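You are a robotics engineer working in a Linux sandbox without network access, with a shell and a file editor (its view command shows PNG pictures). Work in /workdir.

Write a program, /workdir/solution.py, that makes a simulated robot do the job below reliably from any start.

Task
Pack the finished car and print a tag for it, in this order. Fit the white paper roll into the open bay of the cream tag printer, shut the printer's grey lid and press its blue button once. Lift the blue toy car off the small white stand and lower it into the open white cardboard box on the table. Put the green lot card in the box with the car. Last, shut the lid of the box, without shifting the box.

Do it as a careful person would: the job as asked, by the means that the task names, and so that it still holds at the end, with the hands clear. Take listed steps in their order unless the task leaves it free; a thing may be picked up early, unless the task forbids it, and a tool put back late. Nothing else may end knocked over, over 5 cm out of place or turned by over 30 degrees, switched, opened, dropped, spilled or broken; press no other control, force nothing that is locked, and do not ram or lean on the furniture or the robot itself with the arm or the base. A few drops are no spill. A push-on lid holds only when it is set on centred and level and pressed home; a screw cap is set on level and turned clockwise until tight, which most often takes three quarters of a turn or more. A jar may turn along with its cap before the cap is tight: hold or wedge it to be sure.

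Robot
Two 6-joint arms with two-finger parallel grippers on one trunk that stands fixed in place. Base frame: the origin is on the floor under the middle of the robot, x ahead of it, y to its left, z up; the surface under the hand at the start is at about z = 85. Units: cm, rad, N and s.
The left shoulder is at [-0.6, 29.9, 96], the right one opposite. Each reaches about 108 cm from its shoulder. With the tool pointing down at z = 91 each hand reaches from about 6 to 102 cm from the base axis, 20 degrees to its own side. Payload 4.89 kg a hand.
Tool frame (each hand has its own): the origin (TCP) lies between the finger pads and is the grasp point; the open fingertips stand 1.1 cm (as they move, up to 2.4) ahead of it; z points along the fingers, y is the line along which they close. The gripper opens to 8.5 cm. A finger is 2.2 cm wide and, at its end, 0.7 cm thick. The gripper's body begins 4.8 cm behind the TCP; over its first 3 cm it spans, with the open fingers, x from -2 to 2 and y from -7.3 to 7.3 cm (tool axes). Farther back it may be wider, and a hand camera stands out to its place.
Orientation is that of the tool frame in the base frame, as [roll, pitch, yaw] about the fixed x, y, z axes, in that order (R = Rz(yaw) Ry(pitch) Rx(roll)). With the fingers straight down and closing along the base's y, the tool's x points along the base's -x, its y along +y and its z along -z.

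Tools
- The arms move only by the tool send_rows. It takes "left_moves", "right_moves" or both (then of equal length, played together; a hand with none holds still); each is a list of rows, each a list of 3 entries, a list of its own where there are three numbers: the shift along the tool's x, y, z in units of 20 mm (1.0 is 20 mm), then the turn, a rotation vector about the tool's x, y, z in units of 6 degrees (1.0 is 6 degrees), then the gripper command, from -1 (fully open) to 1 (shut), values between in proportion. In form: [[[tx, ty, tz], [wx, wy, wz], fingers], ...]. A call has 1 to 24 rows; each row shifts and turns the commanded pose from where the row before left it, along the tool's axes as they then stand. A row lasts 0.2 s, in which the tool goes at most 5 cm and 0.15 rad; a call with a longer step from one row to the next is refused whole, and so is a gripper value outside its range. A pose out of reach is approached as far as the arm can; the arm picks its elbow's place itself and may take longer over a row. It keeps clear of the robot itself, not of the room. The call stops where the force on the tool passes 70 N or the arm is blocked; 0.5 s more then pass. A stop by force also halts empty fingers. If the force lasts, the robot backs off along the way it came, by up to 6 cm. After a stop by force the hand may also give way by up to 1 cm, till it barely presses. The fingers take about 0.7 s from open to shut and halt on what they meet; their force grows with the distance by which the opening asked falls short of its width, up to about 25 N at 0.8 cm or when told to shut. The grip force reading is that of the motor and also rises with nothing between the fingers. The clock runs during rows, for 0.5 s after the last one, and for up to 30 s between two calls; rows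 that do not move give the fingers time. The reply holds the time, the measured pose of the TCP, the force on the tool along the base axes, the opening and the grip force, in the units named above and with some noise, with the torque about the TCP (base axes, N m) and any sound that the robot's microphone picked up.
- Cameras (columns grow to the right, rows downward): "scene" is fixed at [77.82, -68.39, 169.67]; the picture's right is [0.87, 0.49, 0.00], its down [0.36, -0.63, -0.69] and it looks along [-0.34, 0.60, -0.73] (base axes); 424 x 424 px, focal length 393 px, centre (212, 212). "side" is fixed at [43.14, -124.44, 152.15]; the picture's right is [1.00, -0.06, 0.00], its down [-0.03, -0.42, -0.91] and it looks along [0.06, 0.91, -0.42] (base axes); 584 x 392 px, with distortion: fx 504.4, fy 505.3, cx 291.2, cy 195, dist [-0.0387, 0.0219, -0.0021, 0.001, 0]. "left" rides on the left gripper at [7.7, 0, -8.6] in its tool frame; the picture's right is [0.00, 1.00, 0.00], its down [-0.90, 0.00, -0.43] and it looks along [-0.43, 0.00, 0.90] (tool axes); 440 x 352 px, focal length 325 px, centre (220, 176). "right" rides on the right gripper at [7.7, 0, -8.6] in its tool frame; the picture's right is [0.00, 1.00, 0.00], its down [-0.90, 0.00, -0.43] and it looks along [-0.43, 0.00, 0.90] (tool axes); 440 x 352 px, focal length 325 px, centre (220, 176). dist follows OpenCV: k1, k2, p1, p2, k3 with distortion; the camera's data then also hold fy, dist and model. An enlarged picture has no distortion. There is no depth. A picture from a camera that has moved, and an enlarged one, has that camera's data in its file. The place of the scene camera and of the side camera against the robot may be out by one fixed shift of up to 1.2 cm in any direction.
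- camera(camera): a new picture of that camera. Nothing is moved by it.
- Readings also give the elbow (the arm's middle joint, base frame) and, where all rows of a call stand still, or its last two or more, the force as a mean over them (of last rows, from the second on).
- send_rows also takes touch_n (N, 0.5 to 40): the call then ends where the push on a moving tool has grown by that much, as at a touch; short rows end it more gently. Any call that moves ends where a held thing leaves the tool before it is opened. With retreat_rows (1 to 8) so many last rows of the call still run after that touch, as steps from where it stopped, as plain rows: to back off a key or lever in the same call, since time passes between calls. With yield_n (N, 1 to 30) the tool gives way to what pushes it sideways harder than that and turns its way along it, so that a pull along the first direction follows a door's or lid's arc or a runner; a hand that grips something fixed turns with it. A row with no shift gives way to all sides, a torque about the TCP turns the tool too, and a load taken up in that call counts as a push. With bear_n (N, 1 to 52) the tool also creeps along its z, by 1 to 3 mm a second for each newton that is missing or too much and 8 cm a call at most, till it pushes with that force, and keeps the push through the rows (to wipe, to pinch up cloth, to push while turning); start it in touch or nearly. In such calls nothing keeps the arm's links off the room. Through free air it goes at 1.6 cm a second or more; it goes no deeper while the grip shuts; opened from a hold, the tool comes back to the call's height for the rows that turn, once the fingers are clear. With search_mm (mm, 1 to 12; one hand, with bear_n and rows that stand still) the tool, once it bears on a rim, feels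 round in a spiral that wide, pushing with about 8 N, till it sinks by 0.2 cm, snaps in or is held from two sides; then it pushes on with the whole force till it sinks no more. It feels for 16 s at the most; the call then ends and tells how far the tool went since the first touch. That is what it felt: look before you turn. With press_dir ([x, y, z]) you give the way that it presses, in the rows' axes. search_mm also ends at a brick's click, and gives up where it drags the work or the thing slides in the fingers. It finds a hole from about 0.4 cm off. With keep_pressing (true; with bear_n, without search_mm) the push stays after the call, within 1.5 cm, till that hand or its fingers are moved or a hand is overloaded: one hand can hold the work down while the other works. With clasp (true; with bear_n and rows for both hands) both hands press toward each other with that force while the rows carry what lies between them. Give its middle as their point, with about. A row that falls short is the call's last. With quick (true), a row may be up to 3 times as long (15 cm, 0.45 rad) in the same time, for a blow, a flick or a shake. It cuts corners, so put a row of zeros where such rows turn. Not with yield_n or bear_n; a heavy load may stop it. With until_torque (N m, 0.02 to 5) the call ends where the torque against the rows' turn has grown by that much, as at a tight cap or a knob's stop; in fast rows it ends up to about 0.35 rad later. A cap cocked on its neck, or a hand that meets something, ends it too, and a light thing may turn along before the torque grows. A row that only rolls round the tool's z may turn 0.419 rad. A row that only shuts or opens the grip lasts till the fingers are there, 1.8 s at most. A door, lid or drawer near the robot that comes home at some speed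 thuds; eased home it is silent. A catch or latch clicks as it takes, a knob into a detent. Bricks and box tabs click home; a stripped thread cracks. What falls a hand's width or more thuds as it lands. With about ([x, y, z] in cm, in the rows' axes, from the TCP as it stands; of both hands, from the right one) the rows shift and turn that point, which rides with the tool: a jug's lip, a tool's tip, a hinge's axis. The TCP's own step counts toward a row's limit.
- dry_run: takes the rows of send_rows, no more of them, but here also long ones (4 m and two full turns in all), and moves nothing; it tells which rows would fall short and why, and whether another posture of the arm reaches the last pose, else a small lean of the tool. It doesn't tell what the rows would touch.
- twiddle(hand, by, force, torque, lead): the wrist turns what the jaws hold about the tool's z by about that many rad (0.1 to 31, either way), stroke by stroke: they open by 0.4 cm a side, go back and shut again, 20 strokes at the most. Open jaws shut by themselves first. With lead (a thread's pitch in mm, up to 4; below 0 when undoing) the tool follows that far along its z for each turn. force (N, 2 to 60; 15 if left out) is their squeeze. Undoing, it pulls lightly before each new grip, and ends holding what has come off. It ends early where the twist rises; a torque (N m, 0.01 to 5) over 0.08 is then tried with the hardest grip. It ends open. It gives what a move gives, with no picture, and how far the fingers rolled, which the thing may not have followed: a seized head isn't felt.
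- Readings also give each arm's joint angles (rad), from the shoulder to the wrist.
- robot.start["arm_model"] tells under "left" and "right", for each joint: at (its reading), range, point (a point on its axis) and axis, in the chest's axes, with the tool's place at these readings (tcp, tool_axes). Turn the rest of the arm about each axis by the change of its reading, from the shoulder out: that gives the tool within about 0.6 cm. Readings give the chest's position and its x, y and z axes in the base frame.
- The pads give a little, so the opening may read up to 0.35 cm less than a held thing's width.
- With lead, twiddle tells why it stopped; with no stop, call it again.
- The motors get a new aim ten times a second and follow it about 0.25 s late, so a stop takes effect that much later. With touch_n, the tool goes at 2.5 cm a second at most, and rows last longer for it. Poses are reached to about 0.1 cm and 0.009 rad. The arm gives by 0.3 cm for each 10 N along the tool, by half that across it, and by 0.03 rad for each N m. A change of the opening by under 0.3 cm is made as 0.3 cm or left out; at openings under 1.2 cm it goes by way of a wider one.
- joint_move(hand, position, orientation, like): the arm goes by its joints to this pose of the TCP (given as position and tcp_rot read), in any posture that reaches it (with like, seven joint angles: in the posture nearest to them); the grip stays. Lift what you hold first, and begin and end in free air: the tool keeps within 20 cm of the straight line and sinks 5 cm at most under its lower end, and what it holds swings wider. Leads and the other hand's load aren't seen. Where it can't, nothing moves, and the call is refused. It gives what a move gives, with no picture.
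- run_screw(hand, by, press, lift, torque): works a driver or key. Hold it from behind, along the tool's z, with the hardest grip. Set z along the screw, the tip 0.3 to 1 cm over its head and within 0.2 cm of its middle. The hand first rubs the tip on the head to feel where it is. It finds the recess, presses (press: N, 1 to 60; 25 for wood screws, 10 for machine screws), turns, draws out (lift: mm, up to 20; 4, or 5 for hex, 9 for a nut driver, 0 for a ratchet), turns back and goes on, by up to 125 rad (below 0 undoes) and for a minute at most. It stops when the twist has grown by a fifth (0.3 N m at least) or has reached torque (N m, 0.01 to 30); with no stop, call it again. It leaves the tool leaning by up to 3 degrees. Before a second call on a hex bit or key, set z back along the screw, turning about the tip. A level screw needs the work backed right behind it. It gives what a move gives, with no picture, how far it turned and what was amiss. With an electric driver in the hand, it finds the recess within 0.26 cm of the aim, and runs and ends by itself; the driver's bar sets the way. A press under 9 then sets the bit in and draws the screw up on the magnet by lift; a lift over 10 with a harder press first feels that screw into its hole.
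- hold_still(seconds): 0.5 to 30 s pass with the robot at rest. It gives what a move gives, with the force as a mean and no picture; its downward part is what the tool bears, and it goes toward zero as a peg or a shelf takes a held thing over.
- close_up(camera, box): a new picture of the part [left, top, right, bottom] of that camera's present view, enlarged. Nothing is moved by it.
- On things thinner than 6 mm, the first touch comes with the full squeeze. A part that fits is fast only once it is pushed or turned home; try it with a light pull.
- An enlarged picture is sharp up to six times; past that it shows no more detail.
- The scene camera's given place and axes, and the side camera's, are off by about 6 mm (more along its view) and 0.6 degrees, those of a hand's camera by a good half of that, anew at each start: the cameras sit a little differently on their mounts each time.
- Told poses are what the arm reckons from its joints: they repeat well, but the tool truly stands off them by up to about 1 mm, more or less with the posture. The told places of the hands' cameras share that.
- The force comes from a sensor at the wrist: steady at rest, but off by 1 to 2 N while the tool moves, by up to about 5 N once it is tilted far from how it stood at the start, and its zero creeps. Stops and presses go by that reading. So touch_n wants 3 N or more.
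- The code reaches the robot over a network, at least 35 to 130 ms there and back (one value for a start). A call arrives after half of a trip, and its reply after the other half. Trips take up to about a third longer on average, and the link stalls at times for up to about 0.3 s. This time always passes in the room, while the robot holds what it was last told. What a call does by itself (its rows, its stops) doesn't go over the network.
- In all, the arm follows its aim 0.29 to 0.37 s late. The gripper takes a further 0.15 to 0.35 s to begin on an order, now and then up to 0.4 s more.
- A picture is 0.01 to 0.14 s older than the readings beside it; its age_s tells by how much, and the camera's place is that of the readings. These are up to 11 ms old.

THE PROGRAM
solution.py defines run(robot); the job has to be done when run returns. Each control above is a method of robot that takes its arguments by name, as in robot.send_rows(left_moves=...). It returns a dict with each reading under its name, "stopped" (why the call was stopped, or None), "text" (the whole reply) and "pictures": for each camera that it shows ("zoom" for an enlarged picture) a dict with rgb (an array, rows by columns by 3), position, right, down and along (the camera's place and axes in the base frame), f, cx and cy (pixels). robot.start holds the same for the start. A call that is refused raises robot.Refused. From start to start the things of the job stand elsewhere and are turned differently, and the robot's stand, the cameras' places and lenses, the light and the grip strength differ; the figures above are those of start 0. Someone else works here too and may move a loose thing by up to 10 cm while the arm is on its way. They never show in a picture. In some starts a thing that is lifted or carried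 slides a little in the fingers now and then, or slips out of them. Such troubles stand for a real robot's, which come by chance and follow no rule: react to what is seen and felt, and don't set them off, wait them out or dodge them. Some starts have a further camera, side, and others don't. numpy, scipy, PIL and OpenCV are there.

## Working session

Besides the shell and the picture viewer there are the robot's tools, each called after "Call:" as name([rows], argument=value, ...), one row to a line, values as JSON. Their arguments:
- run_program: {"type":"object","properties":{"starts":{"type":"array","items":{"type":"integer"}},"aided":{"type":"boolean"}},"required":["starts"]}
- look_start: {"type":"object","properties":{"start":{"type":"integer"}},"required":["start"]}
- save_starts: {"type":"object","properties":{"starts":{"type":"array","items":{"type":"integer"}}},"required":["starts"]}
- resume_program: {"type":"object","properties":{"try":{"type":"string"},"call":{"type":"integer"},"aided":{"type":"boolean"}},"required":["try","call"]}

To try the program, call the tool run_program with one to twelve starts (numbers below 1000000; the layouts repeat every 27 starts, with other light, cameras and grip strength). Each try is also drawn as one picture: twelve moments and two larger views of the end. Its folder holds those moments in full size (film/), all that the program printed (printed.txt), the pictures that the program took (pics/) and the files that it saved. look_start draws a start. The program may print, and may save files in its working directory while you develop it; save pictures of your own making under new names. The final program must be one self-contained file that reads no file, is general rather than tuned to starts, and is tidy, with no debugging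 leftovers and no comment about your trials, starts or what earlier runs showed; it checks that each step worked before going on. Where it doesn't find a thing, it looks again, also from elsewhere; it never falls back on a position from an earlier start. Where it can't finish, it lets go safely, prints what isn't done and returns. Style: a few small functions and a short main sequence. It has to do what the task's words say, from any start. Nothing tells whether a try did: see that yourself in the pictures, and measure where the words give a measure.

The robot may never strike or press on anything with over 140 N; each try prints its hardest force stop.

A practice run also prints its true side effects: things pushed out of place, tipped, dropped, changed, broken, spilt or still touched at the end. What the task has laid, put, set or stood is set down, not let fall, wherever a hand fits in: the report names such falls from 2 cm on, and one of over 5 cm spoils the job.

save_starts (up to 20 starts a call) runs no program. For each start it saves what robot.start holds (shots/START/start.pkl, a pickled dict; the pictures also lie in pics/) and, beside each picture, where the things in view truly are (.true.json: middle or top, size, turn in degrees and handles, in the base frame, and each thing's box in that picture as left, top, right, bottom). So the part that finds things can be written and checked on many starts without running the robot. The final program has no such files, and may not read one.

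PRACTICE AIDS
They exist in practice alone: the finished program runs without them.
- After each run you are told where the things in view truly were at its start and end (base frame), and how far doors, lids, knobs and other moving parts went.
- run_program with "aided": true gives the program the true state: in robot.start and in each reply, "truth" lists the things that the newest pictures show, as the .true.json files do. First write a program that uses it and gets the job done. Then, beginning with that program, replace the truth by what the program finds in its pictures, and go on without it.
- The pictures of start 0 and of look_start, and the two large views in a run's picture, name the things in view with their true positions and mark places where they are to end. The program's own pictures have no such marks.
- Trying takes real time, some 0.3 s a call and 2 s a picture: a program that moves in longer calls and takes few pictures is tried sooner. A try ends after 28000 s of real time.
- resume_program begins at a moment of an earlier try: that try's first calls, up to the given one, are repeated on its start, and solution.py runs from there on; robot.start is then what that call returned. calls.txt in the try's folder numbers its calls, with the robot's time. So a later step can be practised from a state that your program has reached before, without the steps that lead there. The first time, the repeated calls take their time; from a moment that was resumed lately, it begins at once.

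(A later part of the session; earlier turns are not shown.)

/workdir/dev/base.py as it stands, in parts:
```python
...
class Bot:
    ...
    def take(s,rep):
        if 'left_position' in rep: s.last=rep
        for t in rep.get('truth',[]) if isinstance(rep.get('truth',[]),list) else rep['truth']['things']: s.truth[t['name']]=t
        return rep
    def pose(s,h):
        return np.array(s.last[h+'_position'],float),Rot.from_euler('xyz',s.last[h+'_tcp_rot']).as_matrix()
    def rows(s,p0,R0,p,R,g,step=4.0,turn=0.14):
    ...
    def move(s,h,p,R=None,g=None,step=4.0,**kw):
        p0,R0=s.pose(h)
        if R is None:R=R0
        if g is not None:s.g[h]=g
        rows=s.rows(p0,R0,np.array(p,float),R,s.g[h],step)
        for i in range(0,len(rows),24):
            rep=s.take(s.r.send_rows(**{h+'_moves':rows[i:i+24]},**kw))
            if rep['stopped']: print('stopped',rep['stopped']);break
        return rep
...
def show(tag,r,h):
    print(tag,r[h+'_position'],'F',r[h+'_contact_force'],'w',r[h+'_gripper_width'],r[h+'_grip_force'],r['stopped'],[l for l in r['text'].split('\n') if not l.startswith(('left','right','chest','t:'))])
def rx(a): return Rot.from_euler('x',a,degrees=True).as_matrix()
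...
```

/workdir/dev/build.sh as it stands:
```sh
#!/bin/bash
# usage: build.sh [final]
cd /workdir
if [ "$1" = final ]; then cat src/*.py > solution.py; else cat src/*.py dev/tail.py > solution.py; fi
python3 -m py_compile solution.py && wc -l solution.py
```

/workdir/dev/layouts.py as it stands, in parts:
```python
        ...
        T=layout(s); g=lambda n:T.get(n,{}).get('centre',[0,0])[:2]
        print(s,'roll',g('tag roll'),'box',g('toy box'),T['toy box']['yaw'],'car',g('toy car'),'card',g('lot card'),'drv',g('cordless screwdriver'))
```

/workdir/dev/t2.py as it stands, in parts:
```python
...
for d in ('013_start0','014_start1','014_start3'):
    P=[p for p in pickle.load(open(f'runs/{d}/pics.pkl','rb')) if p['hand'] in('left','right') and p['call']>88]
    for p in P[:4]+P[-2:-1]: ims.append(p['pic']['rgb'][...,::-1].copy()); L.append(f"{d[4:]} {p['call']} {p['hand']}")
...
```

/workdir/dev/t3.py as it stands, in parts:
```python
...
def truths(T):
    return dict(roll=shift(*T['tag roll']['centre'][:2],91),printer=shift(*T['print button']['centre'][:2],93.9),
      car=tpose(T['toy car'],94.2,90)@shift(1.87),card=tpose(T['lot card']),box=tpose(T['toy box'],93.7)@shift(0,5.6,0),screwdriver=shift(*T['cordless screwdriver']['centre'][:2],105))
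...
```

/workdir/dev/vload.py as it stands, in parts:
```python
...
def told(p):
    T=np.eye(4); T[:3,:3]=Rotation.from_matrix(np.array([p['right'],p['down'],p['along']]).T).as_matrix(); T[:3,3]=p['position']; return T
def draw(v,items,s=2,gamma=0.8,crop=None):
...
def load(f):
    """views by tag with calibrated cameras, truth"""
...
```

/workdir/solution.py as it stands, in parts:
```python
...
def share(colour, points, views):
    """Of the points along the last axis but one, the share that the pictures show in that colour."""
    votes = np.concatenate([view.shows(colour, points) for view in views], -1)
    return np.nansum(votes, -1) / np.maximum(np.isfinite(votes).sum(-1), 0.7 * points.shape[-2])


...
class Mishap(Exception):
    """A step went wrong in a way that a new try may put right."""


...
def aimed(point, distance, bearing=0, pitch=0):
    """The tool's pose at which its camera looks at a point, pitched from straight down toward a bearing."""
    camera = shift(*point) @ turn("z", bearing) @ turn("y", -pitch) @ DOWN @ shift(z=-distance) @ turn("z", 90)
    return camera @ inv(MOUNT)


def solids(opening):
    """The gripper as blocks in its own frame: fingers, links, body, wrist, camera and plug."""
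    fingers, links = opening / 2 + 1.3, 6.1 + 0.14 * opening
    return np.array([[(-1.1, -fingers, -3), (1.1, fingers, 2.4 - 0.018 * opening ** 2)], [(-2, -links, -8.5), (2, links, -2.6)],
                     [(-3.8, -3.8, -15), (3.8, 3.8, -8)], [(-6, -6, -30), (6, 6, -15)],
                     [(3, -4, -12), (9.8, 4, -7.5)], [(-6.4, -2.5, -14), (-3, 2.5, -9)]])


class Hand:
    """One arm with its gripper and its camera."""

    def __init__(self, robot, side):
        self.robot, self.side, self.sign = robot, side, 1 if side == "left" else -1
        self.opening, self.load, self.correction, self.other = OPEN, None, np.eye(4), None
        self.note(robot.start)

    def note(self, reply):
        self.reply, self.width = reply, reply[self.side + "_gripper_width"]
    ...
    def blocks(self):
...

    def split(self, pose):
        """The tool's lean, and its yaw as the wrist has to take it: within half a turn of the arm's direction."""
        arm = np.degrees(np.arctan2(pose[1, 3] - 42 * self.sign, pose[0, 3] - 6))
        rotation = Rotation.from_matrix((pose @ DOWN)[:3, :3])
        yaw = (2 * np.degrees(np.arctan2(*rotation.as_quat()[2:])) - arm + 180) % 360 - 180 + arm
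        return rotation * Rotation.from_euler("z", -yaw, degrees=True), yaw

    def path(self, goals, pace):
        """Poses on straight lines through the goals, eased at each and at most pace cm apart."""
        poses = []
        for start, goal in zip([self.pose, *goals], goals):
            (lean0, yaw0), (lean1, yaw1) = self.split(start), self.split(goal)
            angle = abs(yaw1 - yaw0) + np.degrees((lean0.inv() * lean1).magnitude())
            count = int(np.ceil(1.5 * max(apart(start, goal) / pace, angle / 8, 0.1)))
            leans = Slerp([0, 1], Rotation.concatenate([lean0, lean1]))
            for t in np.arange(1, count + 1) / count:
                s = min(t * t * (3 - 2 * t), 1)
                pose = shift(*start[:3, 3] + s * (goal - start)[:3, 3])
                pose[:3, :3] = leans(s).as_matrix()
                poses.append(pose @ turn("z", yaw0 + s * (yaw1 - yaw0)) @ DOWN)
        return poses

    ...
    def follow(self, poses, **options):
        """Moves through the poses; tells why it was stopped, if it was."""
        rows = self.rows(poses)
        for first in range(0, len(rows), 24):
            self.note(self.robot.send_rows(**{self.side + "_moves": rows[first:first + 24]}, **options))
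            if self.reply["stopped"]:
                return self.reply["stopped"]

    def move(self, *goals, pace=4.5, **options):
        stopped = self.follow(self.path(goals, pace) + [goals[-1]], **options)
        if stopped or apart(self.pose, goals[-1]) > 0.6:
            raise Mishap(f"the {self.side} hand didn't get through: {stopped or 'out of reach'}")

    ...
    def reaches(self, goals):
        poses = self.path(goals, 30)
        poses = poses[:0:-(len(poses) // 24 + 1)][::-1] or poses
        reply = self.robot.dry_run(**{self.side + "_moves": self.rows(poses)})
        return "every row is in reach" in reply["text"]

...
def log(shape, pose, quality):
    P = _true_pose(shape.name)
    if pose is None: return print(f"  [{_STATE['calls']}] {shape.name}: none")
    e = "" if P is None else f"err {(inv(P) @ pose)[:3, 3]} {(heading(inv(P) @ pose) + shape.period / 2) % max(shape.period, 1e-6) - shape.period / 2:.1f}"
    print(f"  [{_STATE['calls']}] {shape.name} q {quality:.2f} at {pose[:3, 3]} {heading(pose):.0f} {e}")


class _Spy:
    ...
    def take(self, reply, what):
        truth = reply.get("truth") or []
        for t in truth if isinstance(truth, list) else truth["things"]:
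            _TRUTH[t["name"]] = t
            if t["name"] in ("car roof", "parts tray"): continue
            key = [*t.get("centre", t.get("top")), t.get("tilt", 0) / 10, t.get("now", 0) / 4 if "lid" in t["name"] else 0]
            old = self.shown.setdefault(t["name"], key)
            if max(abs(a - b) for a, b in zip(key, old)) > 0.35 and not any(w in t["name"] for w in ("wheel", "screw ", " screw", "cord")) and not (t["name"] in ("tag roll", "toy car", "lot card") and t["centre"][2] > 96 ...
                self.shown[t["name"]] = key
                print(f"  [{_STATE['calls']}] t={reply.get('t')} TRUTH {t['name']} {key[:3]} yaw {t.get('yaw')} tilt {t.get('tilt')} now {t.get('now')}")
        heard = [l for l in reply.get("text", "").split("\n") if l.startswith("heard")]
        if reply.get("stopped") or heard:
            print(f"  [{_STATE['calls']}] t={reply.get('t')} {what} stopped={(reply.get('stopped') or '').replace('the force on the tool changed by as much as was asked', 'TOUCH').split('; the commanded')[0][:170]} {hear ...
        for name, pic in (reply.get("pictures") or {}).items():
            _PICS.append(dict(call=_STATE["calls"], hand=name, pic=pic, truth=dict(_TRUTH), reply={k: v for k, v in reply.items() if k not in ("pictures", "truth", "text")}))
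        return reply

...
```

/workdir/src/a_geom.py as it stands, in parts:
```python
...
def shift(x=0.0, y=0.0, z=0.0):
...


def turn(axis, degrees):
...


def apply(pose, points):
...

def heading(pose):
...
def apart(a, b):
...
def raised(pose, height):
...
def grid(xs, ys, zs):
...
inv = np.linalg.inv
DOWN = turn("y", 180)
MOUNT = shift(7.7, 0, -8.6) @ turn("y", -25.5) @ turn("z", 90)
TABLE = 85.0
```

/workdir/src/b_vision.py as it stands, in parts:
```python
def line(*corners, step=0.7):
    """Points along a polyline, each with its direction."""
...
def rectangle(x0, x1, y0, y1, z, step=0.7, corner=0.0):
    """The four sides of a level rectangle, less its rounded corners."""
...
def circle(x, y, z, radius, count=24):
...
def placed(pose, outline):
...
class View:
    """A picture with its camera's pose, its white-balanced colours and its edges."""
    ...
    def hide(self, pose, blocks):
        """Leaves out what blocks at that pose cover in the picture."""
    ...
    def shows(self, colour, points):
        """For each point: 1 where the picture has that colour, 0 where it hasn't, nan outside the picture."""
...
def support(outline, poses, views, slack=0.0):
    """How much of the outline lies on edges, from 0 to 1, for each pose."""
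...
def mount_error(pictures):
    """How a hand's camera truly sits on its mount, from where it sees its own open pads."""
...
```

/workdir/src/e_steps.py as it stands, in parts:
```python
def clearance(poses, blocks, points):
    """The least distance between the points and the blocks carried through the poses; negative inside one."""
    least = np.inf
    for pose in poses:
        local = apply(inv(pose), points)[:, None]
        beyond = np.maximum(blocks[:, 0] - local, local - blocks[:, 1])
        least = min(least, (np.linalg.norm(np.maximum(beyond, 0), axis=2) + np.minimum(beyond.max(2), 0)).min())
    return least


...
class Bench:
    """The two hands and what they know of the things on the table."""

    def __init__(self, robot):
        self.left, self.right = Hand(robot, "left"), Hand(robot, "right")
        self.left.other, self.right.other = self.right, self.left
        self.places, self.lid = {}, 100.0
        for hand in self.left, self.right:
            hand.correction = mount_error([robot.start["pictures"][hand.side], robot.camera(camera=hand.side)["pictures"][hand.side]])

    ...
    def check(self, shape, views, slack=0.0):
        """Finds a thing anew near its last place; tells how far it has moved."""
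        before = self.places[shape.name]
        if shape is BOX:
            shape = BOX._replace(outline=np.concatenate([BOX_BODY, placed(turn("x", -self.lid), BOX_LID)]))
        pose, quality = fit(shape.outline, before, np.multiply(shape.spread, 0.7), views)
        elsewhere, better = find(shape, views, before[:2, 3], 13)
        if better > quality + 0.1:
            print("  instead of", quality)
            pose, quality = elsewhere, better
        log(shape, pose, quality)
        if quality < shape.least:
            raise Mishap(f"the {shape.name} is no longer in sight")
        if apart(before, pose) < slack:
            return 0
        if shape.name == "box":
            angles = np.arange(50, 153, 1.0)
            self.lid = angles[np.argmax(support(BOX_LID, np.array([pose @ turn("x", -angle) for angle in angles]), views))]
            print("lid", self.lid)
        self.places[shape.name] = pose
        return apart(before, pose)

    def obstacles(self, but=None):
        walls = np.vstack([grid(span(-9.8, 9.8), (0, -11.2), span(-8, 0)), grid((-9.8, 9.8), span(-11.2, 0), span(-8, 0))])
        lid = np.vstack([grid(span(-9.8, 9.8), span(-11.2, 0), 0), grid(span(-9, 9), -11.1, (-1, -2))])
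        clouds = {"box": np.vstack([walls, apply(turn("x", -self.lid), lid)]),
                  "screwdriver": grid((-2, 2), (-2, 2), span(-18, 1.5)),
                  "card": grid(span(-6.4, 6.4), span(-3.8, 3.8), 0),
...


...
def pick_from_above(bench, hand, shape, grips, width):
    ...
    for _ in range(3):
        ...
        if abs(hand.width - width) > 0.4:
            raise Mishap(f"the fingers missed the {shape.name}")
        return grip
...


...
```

View /workdir/view/m1.png

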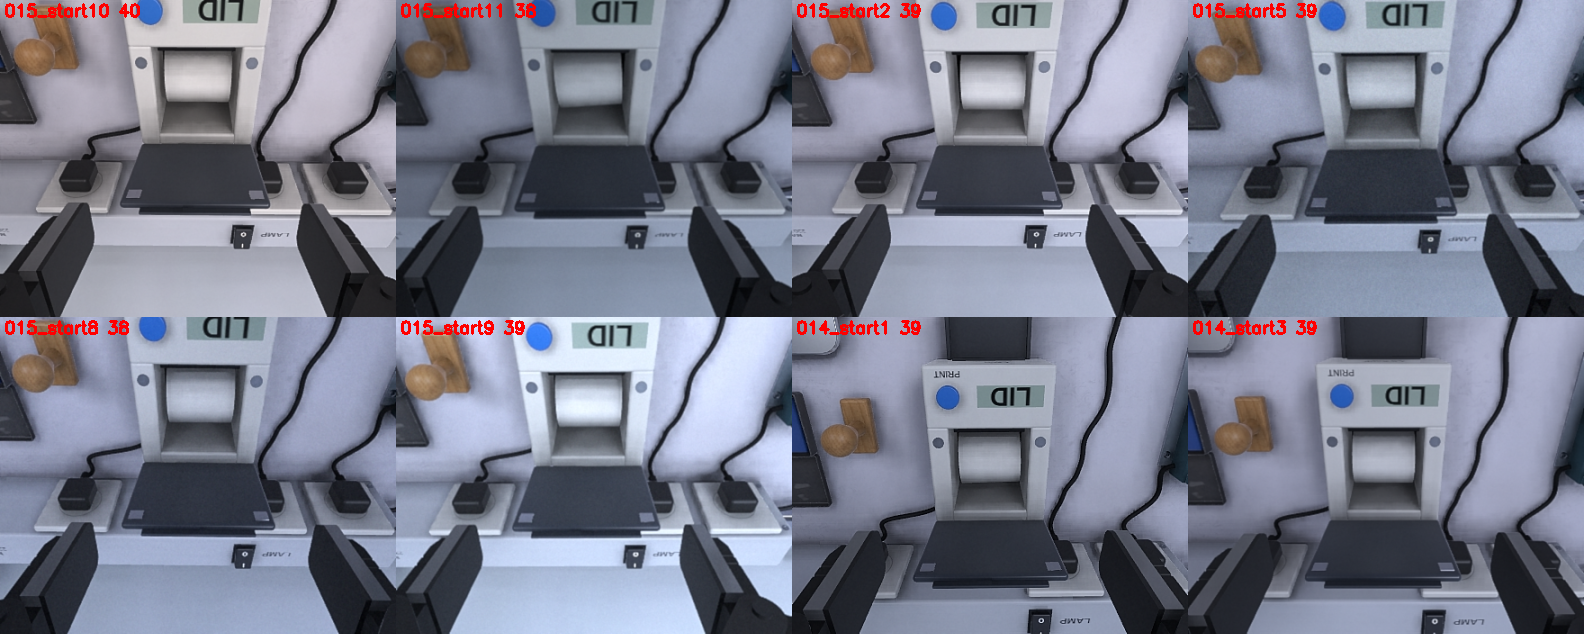

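```bash
cd /workdir && mkdir -p old && cp -r src old/src015 && cat > src/c_things.py <<'E'


def blue(r, g, b):
    return (b > 1.5 * r + 0.03) & (b > 1.1 * g)


def yellow(r, g, b):
    return (g > 1.4 * b + 0.05) & (r > g) & (r < 1.5 * g)


def orange(r, g, b):
    return (r > 1.5 * g + 0.05) & (g > 1.1 * b)


def green(r, g, b):
    return (g > 1.07 * r) & (g > 1.05 * b) & (r > 0.2) & (r > 0.7 * g)


def cardboard(r, g, b):
    return (g > 0.2) & (g < 0.88) & (b > 0.84 * r) & (b < 1.01 * r) & (abs(g - r) < 0.06 * r)


def dark(r, g, b):
    return (r < 0.45) & (g < 0.45) & (b < 0.45)


def pale(r, g, b):
    return (r > 0.55) & (g > 0.55) & (b > 0.5)


BOX_BODY = np.concatenate([rectangle(-9.75, 9.75, -11.2, 0, -0.1), rectangle(-9.6, 9.6, -11.05, -0.15, -8.5, step=2.0)])
BOX_LID = np.concatenate([line((-9.75, 0, 0), (-9.75, -11.15, 0), (9.75, -11.15, 0), (9.75, 0, 0), step=1.0),
                          line((-9, -11, -1.9), (9, -11, -1.9), step=1.0)])

# A shape's origin and patch have its colour, and the origin lies at one of its heights. It looks the same after a turn
# by its period. Step and spread set the search for it, least is the support that it needs, and its block holds its bulk.
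# The origins: on the roll's top face, the printer's button, the car's roof, the card's middle and the box's hinge.
Shape = namedtuple("Shape", "name outline colour patch heights period step spread least block")
ROLL = Shape("roll", np.concatenate([circle(0, 0, 0, 2.9, 36), circle(0, 0, 0, 0.95, 16)]),
             dark, grid(0, 0, 0), (91.0,), 0, 0.5, (0.4, 0.4, 0.1, 0, 0, 0), 0.42, ((-2.9, -2.9, -6), (2.9, 2.9, 0)))
PRINTER = Shape("printer", np.concatenate([
    circle(0, 0, 0, 0.97, 16), circle(4.05, -1.1, -0.5, 0.5, 8), circle(4.05, 8.0, -0.5, 0.5, 8),
    rectangle(-0.85, 0.95, 2.45, 8.0, -0.5, step=0.5), line((9, -0.15, -0.5), (2.75, -0.15, -0.5), (2.75, 7.05, -0.5), (9, 7.05, -0.5)),
    line((12, -1.95, -0.5), (-2.4, -1.95, -0.5), (-2.4, 8.85, -0.5), (12, 8.85, -0.5), step=1.0)]),
    blue, grid(0, 0, 0), (93.9,), 360, 0.5, (0.4, 0.4, 0.1, 0, 0, 3), 0.3, ((-2.4, -2, -1), (12.5, 9, 0)))
CAR = Shape("car", np.concatenate([
    rectangle(-2.42, 2.42, -2.88, 2.88, 0, step=0.25, corner=1.0), circle(0.6, 0, 0.3, 0.45, 8),
    rectangle(-9.9, 6.3, -4.05, 4.05, -3.0, step=0.5, corner=2.0)]),
    yellow, grid((-1.5, 0, 1.5), (-1.8, 1.8), 0), (94.2, 91.4), 360, 0.7, (0.5, 0.5, 0.3, 0, 0, 4), 0.35, ((-10.1, -4.2, -6.2), (6.4, 4.2, 0)))
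CARD = Shape("card", rectangle(-6.35, 6.35, -3.8, 3.8, 0, step=0.5), green, grid((-5, -2, 2, 5), (-2.6, 0, 2.6), 0),
             (85.1, 87.3, 89.5, 91.7, 93.9), 180, 1.0, (0.7, 0.7, 1.0, 3, 5, 4), 0.35, ((-6.4, -3.8, 0), (6.4, 3.8, 0)))
BOX = Shape("box", np.concatenate([BOX_BODY, placed(turn("x", -100), BOX_LID)]),
            cardboard, np.vstack([grid((-8, -3, 3, 8), (-9.7, -1.5), -1), grid((-8, 8), -5.6, -1), grid((-8, 0, 8), 0.8, 4)]),
            (93.7,), 360, 1.5, (0.8, 0.8, 0, 0, 0, 4), 0.3, ((-9.8, -11.2, -8.6), (9.8, 0, 0)))
DRIVER = Shape("screwdriver", circle(0, 0, 0, 1.7, 24), orange, grid(0, 0, 0), (105.0,), 0, 0.5, (0.4, 0.4, 0, 0, 0, 0), 0.2,
               ((-2, -2, -18), (2, 2, 1.5)))


def share(colour, points, views):
    """Of the points along the last axis but one, the share that the pictures show in that colour."""
    votes = np.concatenate([view.shows(colour, points) for view in views], -1)
    return np.nansum(votes, -1) / np.maximum(np.isfinite(votes).sum(-1), 0.7 * points.shape[-2])


def tint(shape, poses, views):
    return share(shape.colour, shape.patch @ poses[:, :3, :3].transpose(0, 2, 1) + poses[:, None, :3, 3], views)


def find(shape, views, near=(62, 0), within=75):
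    """The pose at which the pictures show the shape best, with its support."""
    span = np.arange(-within, within, shape.step)
    spots = grid(near[0] + span, near[1] + span, shape.heights)
    spots = spots[(np.hypot(*(spots[:, :2] - near[:2]).T) < within) & (share(shape.colour, spots[:, None], views) > 0.4)]
    poses = np.array([turn("z", yaw) for yaw in range(0, max(shape.period, 1), 9)], np.float32)[None].repeat(len(spots), 0)
    poses[..., :3, 3] = spots[:, None]
    poses = poses.reshape(-1, 4, 4)
    tints = tint(shape, poses, views)
    poses, tints = poses[tints > 0.4], tints[tints > 0.4]
    if not len(poses):
        return None, 0
    scores = tints ** 2 * support(shape.outline[::2], poses, views, 0.5 * shape.step)
    found = []
    for _ in range(6):
        start = poses[np.argmax(scores)].astype(float)
        pose, quality = fit(shape.outline, start, shape.spread, views)
        found.append((pose, quality * min(1, 0.2 + tint(shape, pose[None], views)[0])))
        scores[(np.linalg.norm(poses[:, :3, 3] - start[:3, 3], axis=1) < 2) & (poses[:, :3, 0] @ start[:3, 0] > 0.95)] = -1
    return max(found, key=lambda result: result[1])
E
cat > src/d_hand.py <<'E'


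class Mishap(Exception):
    """A step went wrong in a way that a new try may put right."""


# What a hand holds: its shape, its pose in the tool's frame and the tool's pose at which it can be set down again.
Load = namedtuple("Load", "shape seat home")
OPEN = 8.5


def aimed(point, distance, bearing=0, pitch=0):
    """The tool's pose at which its camera looks at a point, pitched from straight down toward a bearing."""
    camera = shift(*point) @ turn("z", bearing) @ turn("y", -pitch) @ DOWN @ shift(z=-distance) @ turn("z", 90)
    return camera @ inv(MOUNT)


def solids(opening):
    """The gripper as blocks in its own frame: fingers, links, body, wrist, camera and plug."""
    fingers, links = opening / 2 + 1.3, 6.1 + 0.14 * opening
    return np.array([[(-1.1, -fingers, -3), (1.1, fingers, 2.4 - 0.018 * opening ** 2)], [(-2, -links, -8.5), (2, links, -2.6)],
                     [(-3.8, -3.8, -15), (3.8, 3.8, -8)], [(-6, -6, -30), (6, 6, -15)],
                     [(3, -4, -12), (9.8, 4, -7.5)], [(-6.4, -2.5, -14), (-3, 2.5, -9)]])


class Hand:
    """One arm with its gripper and its camera."""

    def __init__(self, robot, side):
        self.robot, self.side, self.sign = robot, side, 1 if side == "left" else -1
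        self.opening, self.load, self.other, self.clicks = OPEN, None, None, 0
        self.correction = mount_error([robot.start["pictures"][side], robot.camera(camera=side)["pictures"][side]])
        self.note(robot.start)

    def note(self, reply):
        self.width = reply[self.side + "_gripper_width"]
        self.pose = shift(*reply[self.side + "_position"])
        self.pose[:3, :3] = Rotation.from_euler("xyz", reply[self.side + "_tcp_rot"]).as_matrix()

    def bearing(self, point):
        """The direction in which the arm stretches to a point."""
        return np.degrees(np.arctan2(point[1] - 42 * self.sign, point[0] - 6))

    def split(self, pose):
        """The tool's lean, and its yaw as the wrist has to take it: within half a turn of the arm's direction."""
        arm = self.bearing(pose[:3, 3])
        rotation = Rotation.from_matrix((pose @ DOWN)[:3, :3])
        yaw = (2 * np.degrees(np.arctan2(*rotation.as_quat()[2:])) - arm + 180) % 360 - 180 + arm
        return rotation * Rotation.from_euler("z", -yaw, degrees=True), yaw

    def twist(self, pose):
        return abs(self.split(pose)[1] - self.bearing(pose[:3, 3]))

    def path(self, goals, pace):
        """Poses on straight lines through the goals, eased at each and at most pace cm apart."""
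        poses = []
        for start, goal in zip([self.pose, *goals], goals):
            (lean0, yaw0), (lean1, yaw1) = self.split(start), self.split(goal)
            angle = abs(yaw1 - yaw0) + np.degrees((lean0.inv() * lean1).magnitude())
            count = int(np.ceil(1.5 * max(apart(start, goal) / pace, angle / 8, 0.1)))
            leans = Slerp([0, 1], Rotation.concatenate([lean0, lean1]))
            for t in np.arange(1, count + 1) / count:
                s = min(t * t * (3 - 2 * t), 1)
                pose = shift(*start[:3, 3] + s * (goal - start)[:3, 3])
                pose[:3, :3] = leans(s).as_matrix()
                poses.append(pose @ turn("z", yaw0 + s * (yaw1 - yaw0)) @ DOWN)
        return poses

    def rows(self, poses):
        steps = inv(np.array([self.pose, *poses[:-1]])) @ np.array(poses)
        turns = Rotation.from_matrix(steps[:, :3, :3]).as_rotvec(degrees=True) / 6
        return [[(step[:3, 3] / 2).tolist(), spin.tolist(), 1 - 2 * self.opening / OPEN] for step, spin in zip(steps, turns)]

    def follow(self, poses, **options):
        """Moves through the poses; tells why it was stopped, if it was."""
        rows = self.rows(poses)
        for first in range(0, len(rows), 24):
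            reply = self.robot.send_rows(**{self.side + "_moves": rows[first:first + 24]}, **options)
            self.note(reply)
            self.clicks += "click" in reply["text"].partition("heard:")[2]
            if self.load and "left the tool" in (reply["stopped"] or ""):
                lost, self.load = self.load, None
                raise Mishap(f"the {lost.shape.name} slipped out of the fingers")
            if reply["stopped"]:
                return reply["stopped"]

    def move(self, *goals, pace=4.5, **options):
        stopped = self.follow(self.path(goals, pace) + [goals[-1]], **options)
        if stopped or apart(self.pose, goals[-1]) > 0.6:
            raise Mishap(f"the {self.side} hand didn't get through: {stopped or 'out of reach'}")

    def touch(self, goal, force):
        """Creeps toward the goal till it meets something; tells how far short it ended."""
        self.follow(self.path([goal], 0.5), touch_n=force)
        return apart(self.pose, goal)

    def way(self, goal):
        """Up till hand and load clear everything on the table, across, and down to the goal."""
        level = 109.5 + (max(apply(self.load.seat, grid(*np.transpose(self.load.shape.block)))[:, 2]) if self.load else 2.4)
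        return [raised(self.pose, level), raised(goal, level), goal]

    def travel(self, goal):
        self.move(*self.way(goal), pace=3.5 if self.load else 4.5)

    def reaches(self, route):
        poses = self.path(self.way(route[0]) + route[1:], 30)
        poses = poses[::-(len(poses) // 24 + 1)][::-1]
        return "every row is in reach" in self.robot.dry_run(**{self.side + "_moves": self.rows(poses)})["text"]

    def choose(self, options, route=lambda option: option):
        """The first of the options whose route the arm can take."""
        for option in options:
            if self.reaches(route(option)):
                return option
        raise Mishap(f"the {self.side} hand has no way to get there")

    def grip(self, opening):
        self.opening = min(opening, OPEN)
        self.follow([self.pose])

    def take(self, shape, pose, width, home=None):
        self.grip(0)
        if abs(self.width - width) > 0.4:
            raise Mishap(f"the fingers missed the {shape.name}")
        self.load = Load(shape, inv(self.pose) @ pose, self.pose if home is None else home)

    def release(self, opening):
        self.load = None
        self.grip(opening)

    def see(self, with_load=False):
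        """A view from the hand's camera that leaves out the other hand and, unless asked for, what that holds."""
        picture = self.robot.camera(camera=self.side)["pictures"][self.side]
        pose = shift(*picture["position"])
        pose[:3, :3] = Rotation.from_matrix(np.transpose([picture[axis] for axis in ("right", "down", "along")])).as_matrix()
        view, other = View(picture, pose @ self.correction), self.other
        view.hide(other.pose, solids(other.width))
        if other.load and not with_load:
            view.hide(other.pose @ other.load.seat, np.array([other.load.shape.block]))
        return view

    def look(self, point, distance, bearings, pitch):
        """Looks at a point along the first of the bearings that the arm can take."""
        self.travel(self.choose([aimed(point, distance, bearing, pitch) for bearing in bearings], lambda pose: [pose]))
        return self.see()

    def reseat(self, outline, views):
        """Finds how the load has slid along the pads and pivoted on them."""
        pose, quality = fit(placed(self.load.seat, outline), self.pose, (0.5, 0, 0.5, 0, 8, 0), views)
        if quality < 0.3:
            raise Mishap(f"the {self.load.shape.name} can't be seen in the hand")
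        self.load = self.load._replace(seat=inv(self.pose) @ pose @ self.load.seat)

    def park(self):
        self.travel(shift(42, 52 * self.sign, 122) @ DOWN)

    def withdraw(self):
        """Backs out of whatever the hand was doing, keeping its load."""
        if not self.load:
            self.grip(self.width + 0.8)
        self.follow(self.path([self.pose @ shift(z=-6)], 1.5))
        self.park()
        if not self.load:
            self.grip(OPEN)

    def put_back(self):
        if self.load:
            self.travel(shift(z=4) @ self.load.home)
            self.touch(self.load.home, 3)
            self.release(self.width + 1.5)
            self.withdraw()
E
cat > src/e_bench.py <<'E'


def span(a, b):
    return np.linspace(a, b, int(abs(b - a) / 1.2) + 2)


def clearance(poses, blocks, points):
    """The least distance between the points and the blocks carried through the poses; negative inside one."""
    least = np.inf
    for pose in poses:
        local = apply(inv(pose), points)[:, None]
        beyond = np.maximum(blocks[:, 0] - local, local - blocks[:, 1])
        least = min(least, (np.linalg.norm(np.maximum(beyond, 0), axis=2) + np.minimum(beyond.max(2), 0)).min(initial=np.inf))
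    return least


def by_room(options, room, enough=2.5):
    """The options that leave any room: first, in their order, those with enough of it, then the roomier ones."""
    rooms = np.array([min(room(option), enough) for option in options])
    return [options[k] for k in np.argsort(-rooms, kind="stable") if rooms[k] > 0.2]


class Bench:
    """The two hands and what they know of the things on the table."""

    def __init__(self, robot):
        self.left, self.right = Hand(robot, "left"), Hand(robot, "right")
        self.left.other, self.right.other = self.right, self.left
        self.loose, self.places, self.lid, self.surveys = [ROLL, PRINTER, CAR, CARD, BOX, DRIVER], {}, 100.0, 0

    def survey(self):
        """Looks over the table with the free hands, from other places each time."""
        views, aside = [], (0, -14, 8, -24)[self.surveys % 4]
        for hand in self.left, self.right:
            if not hand.load:
                for x, y, pitch in (48, 16 + aside, 5), (72, 28 + aside / 2, 12):
                    views.append(hand.look((x, y * hand.sign, TABLE), 56, (0, -30 * hand.sign, 30 * hand.sign), pitch))
                hand.park()
        self.surveys += 1
        for shape in self.loose:
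            pose, quality = find(shape, views)
            if quality > shape.least:
                self.places[shape.name] = pose

    def place(self, shape):
        if shape.name not in self.places:
            raise Mishap(f"the {shape.name} isn't in sight")
        return self.places[shape.name]

    def sight(self, shape, views):
        """Where the pictures show a thing, at or near its last place."""
        before = self.place(shape)
        if shape is BOX:
            shape = BOX._replace(outline=np.concatenate([BOX_BODY, placed(turn("x", -self.lid), BOX_LID)]))
        pose, quality = fit(shape.outline, before, np.multiply(shape.spread, 0.7), views)
        elsewhere, better = find(shape, views, before[:2, 3], 13)
        if better > quality + 0.1:
            pose, quality = elsewhere, better
        if quality < shape.least:
            raise Mishap(f"the {shape.name} is no longer in sight")
        return pose

    def check(self, shape, *views):
        """Takes a thing's place anew from the pictures; tells how far it has moved."""
        before, self.places[shape.name] = self.place(shape), self.sight(shape, views)
        return apart(before, self.place(shape))

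    def obstacles(self, *but):
        """Points that fill the things which a hand may run into."""
        skipped = [shape.name for shape in but] + [hand.load.shape.name for hand in (self.left, self.right) if hand.load]
        clouds = [np.empty((0, 3))]
        for shape in self.loose:
            if shape.name in self.places and shape.name not in skipped:
                clouds.append(apply(self.place(shape), grid(*map(span, *shape.block))))
                if shape is BOX:
                    lid = np.vstack([grid(span(-9.8, 9.8), span(-11.2, 0), 0), grid(span(-9, 9), -11.1, (-1, -2))])
                    clouds.append(apply(self.place(BOX) @ turn("x", -self.lid), lid))
        return np.vstack(clouds)

    def withdraw(self):
        for hand in sorted((self.left, self.right), key=lambda hand: (bool(hand.load), hand.pose[2, 3])):
            hand.withdraw()
E
rm src/e_steps.py; cat > src/f_steps.py <<'E'


def pick_from_above(bench, hand, shape, grips, width):
    """Comes down on a thing in stages, looking at it anew at each, and takes it by the roomiest grip."""
    for _ in range(3):
        points = bench.obstacles(shape)
        descent = lambda grip: [bench.place(shape) @ grip @ shift(z=-back) for back in range(20, -1, -2)]
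        grip = hand.choose(by_room(grips, lambda grip: clearance(descent(grip), solids(OPEN), points)), lambda grip: descent(grip)[::5])
        hand.travel(descent(grip)[0])
        if bench.check(shape, hand.see()) > 1.5:
            continue
        hand.move(descent(grip)[-1] @ shift(z=-5))
        if bench.check(shape, hand.see()) > 1.5:
            continue
        hand.move(descent(grip)[-1], pace=0.5, touch_n=6)
        return hand.take(shape, bench.place(shape), width)
    raise Mishap(f"the {shape.name} doesn't stay put")


def hand_over_roll(bench):
    """The left hand holds the roll out aslant, and the right takes it by the rims of its end faces."""
    left, right, points = bench.left, bench.right, bench.obstacles()
    giving, taking = turn("x", -45) @ turn("z", 90) @ DOWN @ shift(z=-2.5), turn("x", 45) @ DOWN @ shift(z=-4)
    swept = lambda middle: [shift(z=up) @ middle @ pose @ shift(z=-back) for pose in (giving, taking) for up in (0, 5, 10) for back in (0, 8)]
    middles = [shift(x, y, z) for z in (98, 103, 108, 113) for y in (-28, -34, -22) for x in (48, 42, 54)]
    middle = left.choose(by_room(middles, lambda middle: clearance(swept(middle), solids(OPEN), points), 4), lambda middle: [middle @ giving])
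    left.travel(middle @ giving)
    right.travel(middle @ taking @ shift(z=-9))
    foot = circle(0, 0, -6, 2.9, 48)
    left.reseat(np.concatenate([ROLL.outline, foot[apply(left.load.seat, foot[:, 0])[:, 0] > 0.5]]), [left.see(), right.see(with_load=True)])
    roll = left.pose @ left.load.seat @ shift(z=-3)
    grasp = shift(*roll[:3, 3]) @ turn("x", np.degrees(np.arctan2(roll[2, 2], roll[1, 2]))) @ DOWN @ shift(z=-4)
    right.move(grasp @ shift(z=-4), pace=2)
    right.move(grasp, pace=0.5, touch_n=6)
    right.take(ROLL, left.pose @ left.load.seat, 6.0, shift(*left.load.home[:2, 3], TABLE + 6.9) @ DOWN)
    left.release(OPEN)
    left.move(left.pose @ shift(z=-8))
    left.park()


def over_bay(bench, x, z, lean):
    """The hand's pose that holds the roll's middle x beyond the middle of the bay and z above its rim."""
    return bench.place(PRINTER) @ shift(6.9 + x, 3.45, z - 0.65) @ turn("y", -lean) @ DOWN @ shift(z=-4)


def load_roll(bench):
    left, right = bench.left, bench.right
    if not right.load:
        if not left.load:
            yaws = sorted(range(-90, 100, 15), key=lambda yaw: abs(yaw - 45))
            pick_from_above(bench, left, ROLL, [turn("z", yaw) @ DOWN @ shift(z=0.5) for yaw in yaws], 5.7)
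        hand_over_roll(bench)
    right.travel(over_bay(bench, -3, 15, 20))
    bench.check(PRINTER, right.see())
    right.move(over_bay(bench, -1.2, 9, 12), over_bay(bench, -0.3, 3.5, 4), pace=2)
    if right.touch(over_bay(bench, -0.3, -3, 4), 4) > 2:
        raise Mishap("the roll doesn't go into the bay")
    right.move(right.pose @ shift(z=-0.1))
    right.release(6.8)
    right.move(over_bay(bench, -0.5, 3, 6), over_bay(bench, -4, 14, 10))
    right.grip(OPEN)


def printer_shows(bench, colour, patch):
    """The share of a patch on the printer that has this colour, seen from above."""
    bench.right.travel(over_bay(bench, -4.5, 14, 6))
    view = bench.right.see()
    bench.check(PRINTER, view)
    return share(colour, apply(bench.place(PRINTER), patch), [view])


def roll_is_in(bench):
    return printer_shows(bench, pale, grid((6.1, 6.9, 7.7), np.linspace(1.25, 5.65, 9), -1.9)) > 0.9


def lid_route(hinge, length, opening, tool):
    """Poses at which the shut fingers stay behind a lid's free edge as it swings shut."""
    route, side = [], np.sign(tool[:3, 0] @ hinge[:3, 1])
    for angle in np.linspace(opening, 0, int(opening / 4) + 2):
        edge = apply(hinge @ turn("x", -angle), (0, -length, 0.1))
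        contact = edge + 1.8 * (hinge @ turn("x", -min(angle, 90)))[:3, 1]
        route.append(shift(*contact) @ tool @ shift(1.1 * side, 0, -2.4))
    return route


def shut_lid(hand, route, force):
    """Leads a lid round by the route and presses it home."""
    hand.grip(0)
    hand.travel(route[0] @ shift(z=-6))
    hand.move(route[0], pace=0.5, touch_n=force)
    if hand.follow(route[1:-3]) or hand.touch(shift(z=-1) @ route[-1], force) > 1.5:
        raise Mishap("something keeps the lid from shutting")
    hand.move(hand.pose @ shift(z=-5))
    hand.grip(OPEN)


def shut_printer(bench):
    printer = bench.place(PRINTER)
    hinge = printer @ shift(12.3, 3.45, 0.2) @ turn("z", -90)
    shut_lid(bench.right, lid_route(hinge, 10.1, 92, turn("z", heading(printer)) @ turn("y", -25) @ DOWN), 5)


def printer_is_shut(bench):
    return printer_shows(bench, pale, grid((3.2, 5, 7), (-1.1, 3.45, 8), 0.2)) < 0.1


def print_tag(bench):
    hand, button = bench.right, bench.place(PRINTER) @ DOWN @ shift(z=-2.4)
    if bench.pressed:
        raise Mishap("the button has been pressed, but no tag has come")
    hand.grip(0)
    hand.move(button @ shift(z=-2))
    clicks = hand.clicks
    hand.touch(button @ shift(z=0.8), 6)
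    hand.move(button @ shift(z=-4))
    bench.pressed = hand.clicks > clicks
    hand.grip(OPEN)


def tag_is_out(bench):
    return printer_shows(bench, pale, grid(span(-6, -3.5), span(1.5, 5.4), -6)) > 0.4


def look_into_box(bench, hand):
    """Takes the place of the box and the angle of its lid from straight above."""
    hand.other.park()
    for _ in range(3):
        middle = apply(bench.place(BOX), (0, -4.5, 0))
        view = hand.look(middle, 32, hand.bearing(middle) + np.array([0, 50, -50, 100, -100]), 0)
        if bench.check(BOX, view) < 3:
            break
    angles = np.arange(50, 153.0)
    bench.lid = angles[np.argmax(support(BOX_LID, np.array([bench.place(BOX) @ turn("x", -angle) for angle in angles]), [view]))]
    return view


def watch_box(bench, hand, slants):
    """Has a hand look at the box from its own side of the table, as nearly at one of the slants as it can."""
    box = bench.place(BOX)
    bearings = sorted(np.arange(45, 151, 15) * -hand.sign, key=lambda bearing: -np.cos(np.radians(bearing - heading(box) - slants)).max())
    confirm_box(bench, hand.look(apply(box, (0, -4, 4)), 44, bearings, 50))


def confirm_box(bench, view):
    if apart(bench.place(BOX), bench.sight(BOX, [view])) > 1.3:
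        raise Mishap("the box has moved")


def box_route(bench, hand, stations, seating):
    """The hand's poses that bring its load through stations (y, z, lean) in the box's frame, facing one way or the other."""
    routes = [[bench.place(BOX) @ shift(0, y, z) @ turn("x", lean) @ turn("z", facing) @ seating @ inv(hand.load.seat)
               for y, z, lean in stations] for facing in (0, 180)]
    return hand.choose(sorted(routes, key=lambda route: hand.twist(route[0])))


def pack_car(bench):
    hand, watcher = bench.left, bench.right
    look_into_box(bench, watcher)
    watch_box(bench, watcher, np.array([35, 145]))
    if not hand.load:
        pick_from_above(bench, hand, CAR, [shift(-0.6, 0, 0.5) @ turn("z", yaw) @ DOWN for yaw in (0, 180)], 5.65)
        hand.move(raised(hand.pose, 116), pace=2.5)
    stations = (-8, 20.5, 10), (-7.1, 8, 10), (-6.9, 6.5, 10), (-6.9, 1.5, 10), (-6.25, -0.5, 3), (-6.25, -3.1, 3)
    hand.travel(box_route(bench, hand, stations, shift(x=1.85))[0])
    hand.reseat(CAR.outline, [hand.see(), watcher.see(with_load=True)])
    route = box_route(bench, hand, stations, shift(x=1.85))
    hand.move(*route[:2], pace=2)
    confirm_box(bench, watcher.see())
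    hand.move(*route[2:5], pace=0.5, touch_n=5)
    hand.touch(route[5], 3)
    hand.release(6.4)
    outward = -bench.place(BOX)[:3, 1]
    hand.move(shift(*0.3 * outward) @ shift(z=2) @ route[4], shift(*1.5 * outward) @ shift(z=1) @ route[3], shift(*2 * outward) @ route[0], pace=2)
    hand.grip(OPEN)
    watcher.park()


def car_is_in(bench):
    view, box = look_into_box(bench, bench.left), bench.place(BOX)
    car, quality = find(CAR, [view], apply(box, (0, -5.6, 0)), 5)
    return quality > CAR.least and car[2, 3] < 92.8 and abs(car[:3, 0] @ box[:3, 0]) > 0.97


def pick_card(bench, hand):
    """Pinches the long edge that stands out over the card's rest."""
    middle = bench.place(CARD)[:3, 3]
    bench.check(CARD, hand.look(middle, 33, (60, 30, 90), 30), hand.look(middle, 33, (0, 30, -30), 5))
    card = max((bench.place(CARD) @ turn("z", yaw) for yaw in (0, 180)), key=lambda card: card[0, 1])
    grasp = card @ shift(0, 1.9, 1.3) @ turn("x", -72) @ DOWN @ shift(z=-2.4)
    hand.grip(4)
    hand.travel(grasp @ shift(z=-6))
    if bench.check(CARD, hand.see()) > 1:
        raise Mishap("the card has moved")
    hand.move(grasp, pace=0.5, touch_n=6)
    hand.take(CARD, grasp @ shift(z=4.6) @ turn("x", -90), 0)
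    hand.move(shift(z=10) @ hand.pose, pace=2)


def pack_card(bench):
    """Stands the card in the gap between the car and the wall that bears the hinge."""
    hand, watcher = bench.right, bench.left
    look_into_box(bench, watcher)
    watch_box(bench, watcher, np.array([55, 125, 235, 305]))
    if not hand.load:
        pick_card(bench, hand)
    stations = (-7, 9, 20), (-3, 2, 24), (-0.9, -2.5, 24), (-0.7, -4.5, 24), (-0.6, -7.2, 19), (-1.8, -4, 22), (-9, 8, 24)
    upright = turn("x", 90) @ shift(y=3.8)
    hand.travel(box_route(bench, hand, stations, upright)[0])
    hand.reseat(CARD.outline, [watcher.see(with_load=True)])
    route = box_route(bench, hand, stations, upright)
    hand.move(*route[:2], pace=2)
    confirm_box(bench, watcher.see())
    hand.move(*route[2:5], pace=0.5, touch_n=4)
    hand.release(1.2)
    hand.move(*route[5:], pace=2)
    hand.grip(OPEN)


def card_is_in(bench):
    view = look_into_box(bench, bench.left)
    return share(green, apply(bench.place(BOX), grid(span(-9, 9), np.arange(-10.8, 0, 0.4), 0)), [view]) > 0.03


def shut_box(bench):
    hand, box, points = bench.left, bench.place(BOX), bench.obstacles(BOX)
    routes = [lid_route(box, 11.15, bench.lid + 10, turn("z", heading(box) + yaw) @ DOWN) for yaw in (90, 270)]
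    routes = by_room(sorted(routes, key=lambda route: hand.twist(route[0])), lambda route: clearance(route[::3], solids(0), points))
    shut_lid(hand, hand.choose(routes), 4)


def box_is_shut(bench):
    hand, top = bench.left, apply(bench.place(BOX), grid(span(-9, 9), span(-10.5, -0.5), 0))
    view = hand.look(top.mean(0), 32, hand.bearing(top.mean(0)) + np.array([0, 50, -50, 100, -100]), 0)
    return share(cardboard, top, [view]) > 0.8 and share(blue, top, [view]) < 0.01


STEPS = (("fit the roll into the printer", load_roll, roll_is_in, ROLL),
         ("shut the printer's lid", shut_printer, printer_is_shut, None),
         ("print the tag", print_tag, tag_is_out, PRINTER),
         ("lower the car into the box", pack_car, car_is_in, CAR),
         ("put the card in the box", pack_card, card_is_in, CARD),
         ("shut the box", shut_box, box_is_shut, None))


def attempt(robot, bench, act, worked):
    """Does a step till a look shows that it worked; before each new try the hands back off and look round."""
    for again in range(5):
        try:
            if again:
                bench.withdraw()
                if not bench.left.load and not bench.right.load and worked(bench):
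                    return True
            if again or not bench.surveys:
                bench.survey()
            act(bench)
            if worked(bench):
                return True
        except (Mishap, robot.Refused) as trouble:
            print("Trouble:", trouble)
    return False


def run(robot):
    bench, left_to_do = Bench(robot), [name for name, *_ in STEPS]
    for name, act, worked, finished in STEPS:
        if not attempt(robot, bench, act, worked):
            break
        left_to_do.remove(name)
        bench.loose = [shape for shape in bench.loose if shape is not finished]
    for wind_up in bench.withdraw, bench.left.put_back, bench.right.put_back:
        try:
            wind_up()
        except (Mishap, robot.Refused) as trouble:
            print("Trouble:", trouble)
    print("Not done: " + "; ".join(left_to_do) if left_to_do else "All done.")
E
sed -i 's/self.loose, self.places, self.lid, self.surveys = \[ROLL, PRINTER, CAR, CARD, BOX, DRIVER\], {}, 100.0, 0/self.loose, self.places = [ROLL, PRINTER, CAR, CARD, BOX, DRIVER], {}\n        self.lid, self.surveys, self.pressed = 100.0, 0, False/' src/e_bench.py
cat > dev/tail.py <<'E'


# ---- development logging (not part of the final program) ----
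import pickle as _pickle, traceback as _traceback, builtins as _builtins, sys as _sys, time as _time
np.set_printoptions(precision=2, suppress=True, linewidth=170)
_TRUTH, _PICS, _STATE, _HANDS = {}, [], {"calls": 0, "t": 0}, {}
_LOG = open("log.txt", "w")


def _p(*args):
    _builtins.print(f"[{_STATE['calls']}]", *args, file=_LOG, flush=True)


def print(*args):
    _p("PRINT", *args); _builtins.print(_STATE["calls"], " ".join(map(str, args))[:110])


def _true_pose(name):
    T = _TRUTH
    tp = lambda t, z=None, dy=0: shift(*t["centre"][:2], t["centre"][2] if z is None else z) @ turn("z", t.get("yaw", 0) + dy)
    try:
        if name == "roll": return shift(*T["tag roll"]["centre"]) @ shift(z=3)
        if name == "lying roll": return tp(T["tag roll"])
        if name == "printer": return shift(*T["print button"]["centre"][:2], 93.9)
        if name == "car": return tp(T["toy car"], None, 90) @ shift(1.87, 0, 2.7)
        if name == "card": return tp(T["lot card"])
        if name == "box": return tp(T["toy box"], 93.7) @ shift(0, 5.6, 0)
        if name == "screwdriver": return shift(*T["cordless screwdriver"]["centre"][:2], 105)
    except KeyError:
        return None


def _log(tag, shape, pose, quality):
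    P = _true_pose(shape.name)
    if pose is None: return _p(f"{tag} {shape.name}: none")
    e = "" if P is None else f"err {(inv(P) @ pose)[:3, 3]} {(heading(inv(P) @ pose) + shape.period / 2) % max(shape.period, 1e-6) - shape.period / 2:.1f}"
    _p(f"{tag} {shape.name} q {quality:.2f} at {pose[:3, 3]} {heading(pose):.0f} {e}")


_find, _fit, _share, _sight, _reseat, _touch, _see, _attempt, _by_room = find, fit, share, Bench.sight, Hand.reseat, Hand.touch, Hand.see, attempt, by_room
_NAMES = {"roll": "tag roll", "lying roll": "tag roll", "car": "toy car", "card": "lot card"}
_MIDDLE = {"roll": (0, 0, -3), "lying roll": (0, 0, 0), "car": (-1.87, 0, -2.7), "card": (0, 0, 0)}


def find(shape, views, *a, **k):
    r = _find(shape, views, *a, **k)
    if _sys._getframe(1).f_code.co_name != "sight": _log("find", shape, *r)
    else: _STATE["found"] = r[1]
    return r


def fit(*a):
    r = _fit(*a)
    if _sys._getframe(1).f_code.co_name != "find": _STATE["fit"] = r[1]
    return r


def share(colour, points, views):
    r = _share(colour, points, views)
    if np.ndim(r) == 0: _p("share", colour.__name__, round(float(r), 3))
    return r


def by_room(options, room, enough=2.5):
    r = _by_room(options, room, enough)
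    _p("room", len(r), "of", len(options), round(room(r[0]), 2) if r else None)
    return r


def _s(self, shape, views, *a):
    try:
        pose = _sight(self, shape, views, *a)
    except Mishap:
        _p("lost", shape.name, _STATE["fit"], _STATE["found"]); raise
    _log(_sys._getframe(1).f_code.co_name + f" (other {_STATE['found']:.2f})", shape, pose, _STATE["fit"])
    return pose


def _r(self, outline, views):
    before = self.load.seat
    try:
        _reseat(self, outline, views)
    finally:
        D = self.load.seat @ inv(before); n = self.load.shape.name
        mid = apply(self.pose @ self.load.seat, _MIDDLE[n]); true = _TRUTH.get(_NAMES[n], {})
        _p(f"reseat {n} q {_STATE['fit']:.2f} by {D[:3, 3]} pivot {np.degrees(np.arctan2(D[0, 2], D[0, 0])):.1f} middle err {(mid - true.get('centre', mid)) @ self.pose[:3, :3]} tilt {np.degrees(np.arccos(abs((self.pose @ self.load.seat)[2, 2]))):.0f} true {true.get('tilt')}")


def _t(self, goal, force):
    r = _touch(self, goal, force); _p("touch short", round(r, 2)); return r


def _v(self, *a, **k):
    v = _see(self, *a, **k)
    _PICS[-1].update(pose=v.pose, hidden=np.packbits(v.hidden), hand_pose=self.pose, seat=self.load and self.load.seat, other=(self.other.pose, self.other.width, self.other.load and self.other.load.seat))
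    return v


def attempt(robot, bench, act, worked):
    _p("==", act.__name__, "t", _STATE["t"], "cpu", round(_time.process_time(), 1)); _HANDS.update(left=bench.left, right=bench.right)
    return _attempt(robot, bench, act, worked)


Bench.sight, Hand.reseat, Hand.touch, Hand.see = _s, _r, _t, _v


class _Spy:
    def __init__(self, robot):
        self.robot, self.start, self.Refused, self.shown, self.seats = robot, robot.start, robot.Refused, {}, {}
        self.take(robot.start, "start")

    def take(self, reply, what):
        truth = reply.get("truth") or []
        _STATE["t"] = reply.get("t", _STATE["t"])
        held = {_NAMES[h.load.shape.name]: h for h in _HANDS.values() if h.load}
        for t in truth if isinstance(truth, list) else truth["things"]:
            _TRUTH[t["name"]] = t
            if t["name"] in ("car roof", "parts tray") or any(w in t["name"] for w in ("wheel", "screw ", " screw", "cord")) and "driver" not in t["name"]: continue
            if t["name"] in held:
                s = held[t["name"]].side
                if s + "_position" in reply:
                    local = (np.array(t["centre"]) - reply[s + "_position"]) @ Rotation.from_euler("xyz", reply[s + "_tcp_rot"]).as_matrix()
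                    old = self.seats.get((t["name"], s))
                    if old is None or abs(local - old).max() > 0.25:
                        self.seats[t["name"], s] = local
                        _p(f"t={reply.get('t')} SEAT {t['name']} {s} {local} z {t['centre'][2]} tilt {t.get('tilt')} w {reply[s + '_gripper_width']}", "" if old is None else "SLID")
                continue
            for s in ("left", "right"): self.seats.pop((t["name"], s), None)
            key = [*t.get("centre", t.get("top")), t.get("tilt", 0) / 10, t.get("now", 0) / 6 if "lid" in t["name"] else 0]
            old = self.shown.setdefault(t["name"], key)
            if max(abs(a - b) for a, b in zip(key, old)) > 0.25:
                self.shown[t["name"]] = key
                _p(f"t={reply.get('t')} TRUTH {t['name']} {key[:3]} by {np.linalg.norm(np.subtract(key[:3], old[:3])):.1f} yaw {t.get('yaw')} tilt {t.get('tilt')} now {t.get('now')}")
        text = reply.get("text", "")
        heard = [l for l in text.split("\n") if l.startswith("heard")]
        if reply.get("stopped") or heard:
            _p(f"t={reply.get('t')} {what} stopped={(reply.get('stopped') or '').replace('the force on the tool changed by as much as was asked', 'TOUCH').split('; the commanded')[0][:170]} {heard} w={reply.get('left_gripper_width')},{reply.get('right_gripper_width')}")
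        if what == "dry_run" and "every row is in reach" not in text: _p("DRY", text.replace("\n", " | ")[:300])
        if what == "send_rows" and "short" in text: _p("SHORT", [l for l in text.split("\n") if "short" in l])
        for name, pic in (reply.get("pictures") or {}).items():
            _PICS.append(dict(call=_STATE["calls"], hand=name, pic=pic, truth=dict(_TRUTH)))
        return reply

    def __getattr__(self, name):
        def call(**args):
            _STATE["calls"] += 1
            return self.take(getattr(self.robot, name)(**args), name)
        return call


_run = run


def run(robot):
    try:
        _run(_Spy(robot))
    except Exception:
        _p(_traceback.format_exc()[-900:]); _builtins.print('EXC', _STATE['calls'], _traceback.format_exc().strip().split('\n')[-1][:160])
    _p("end t", _STATE["t"])
    _pickle.dump(_PICS, open("pics.pkl", "wb"))
E
dev/build.sh
```

```text
973 solution.py
```

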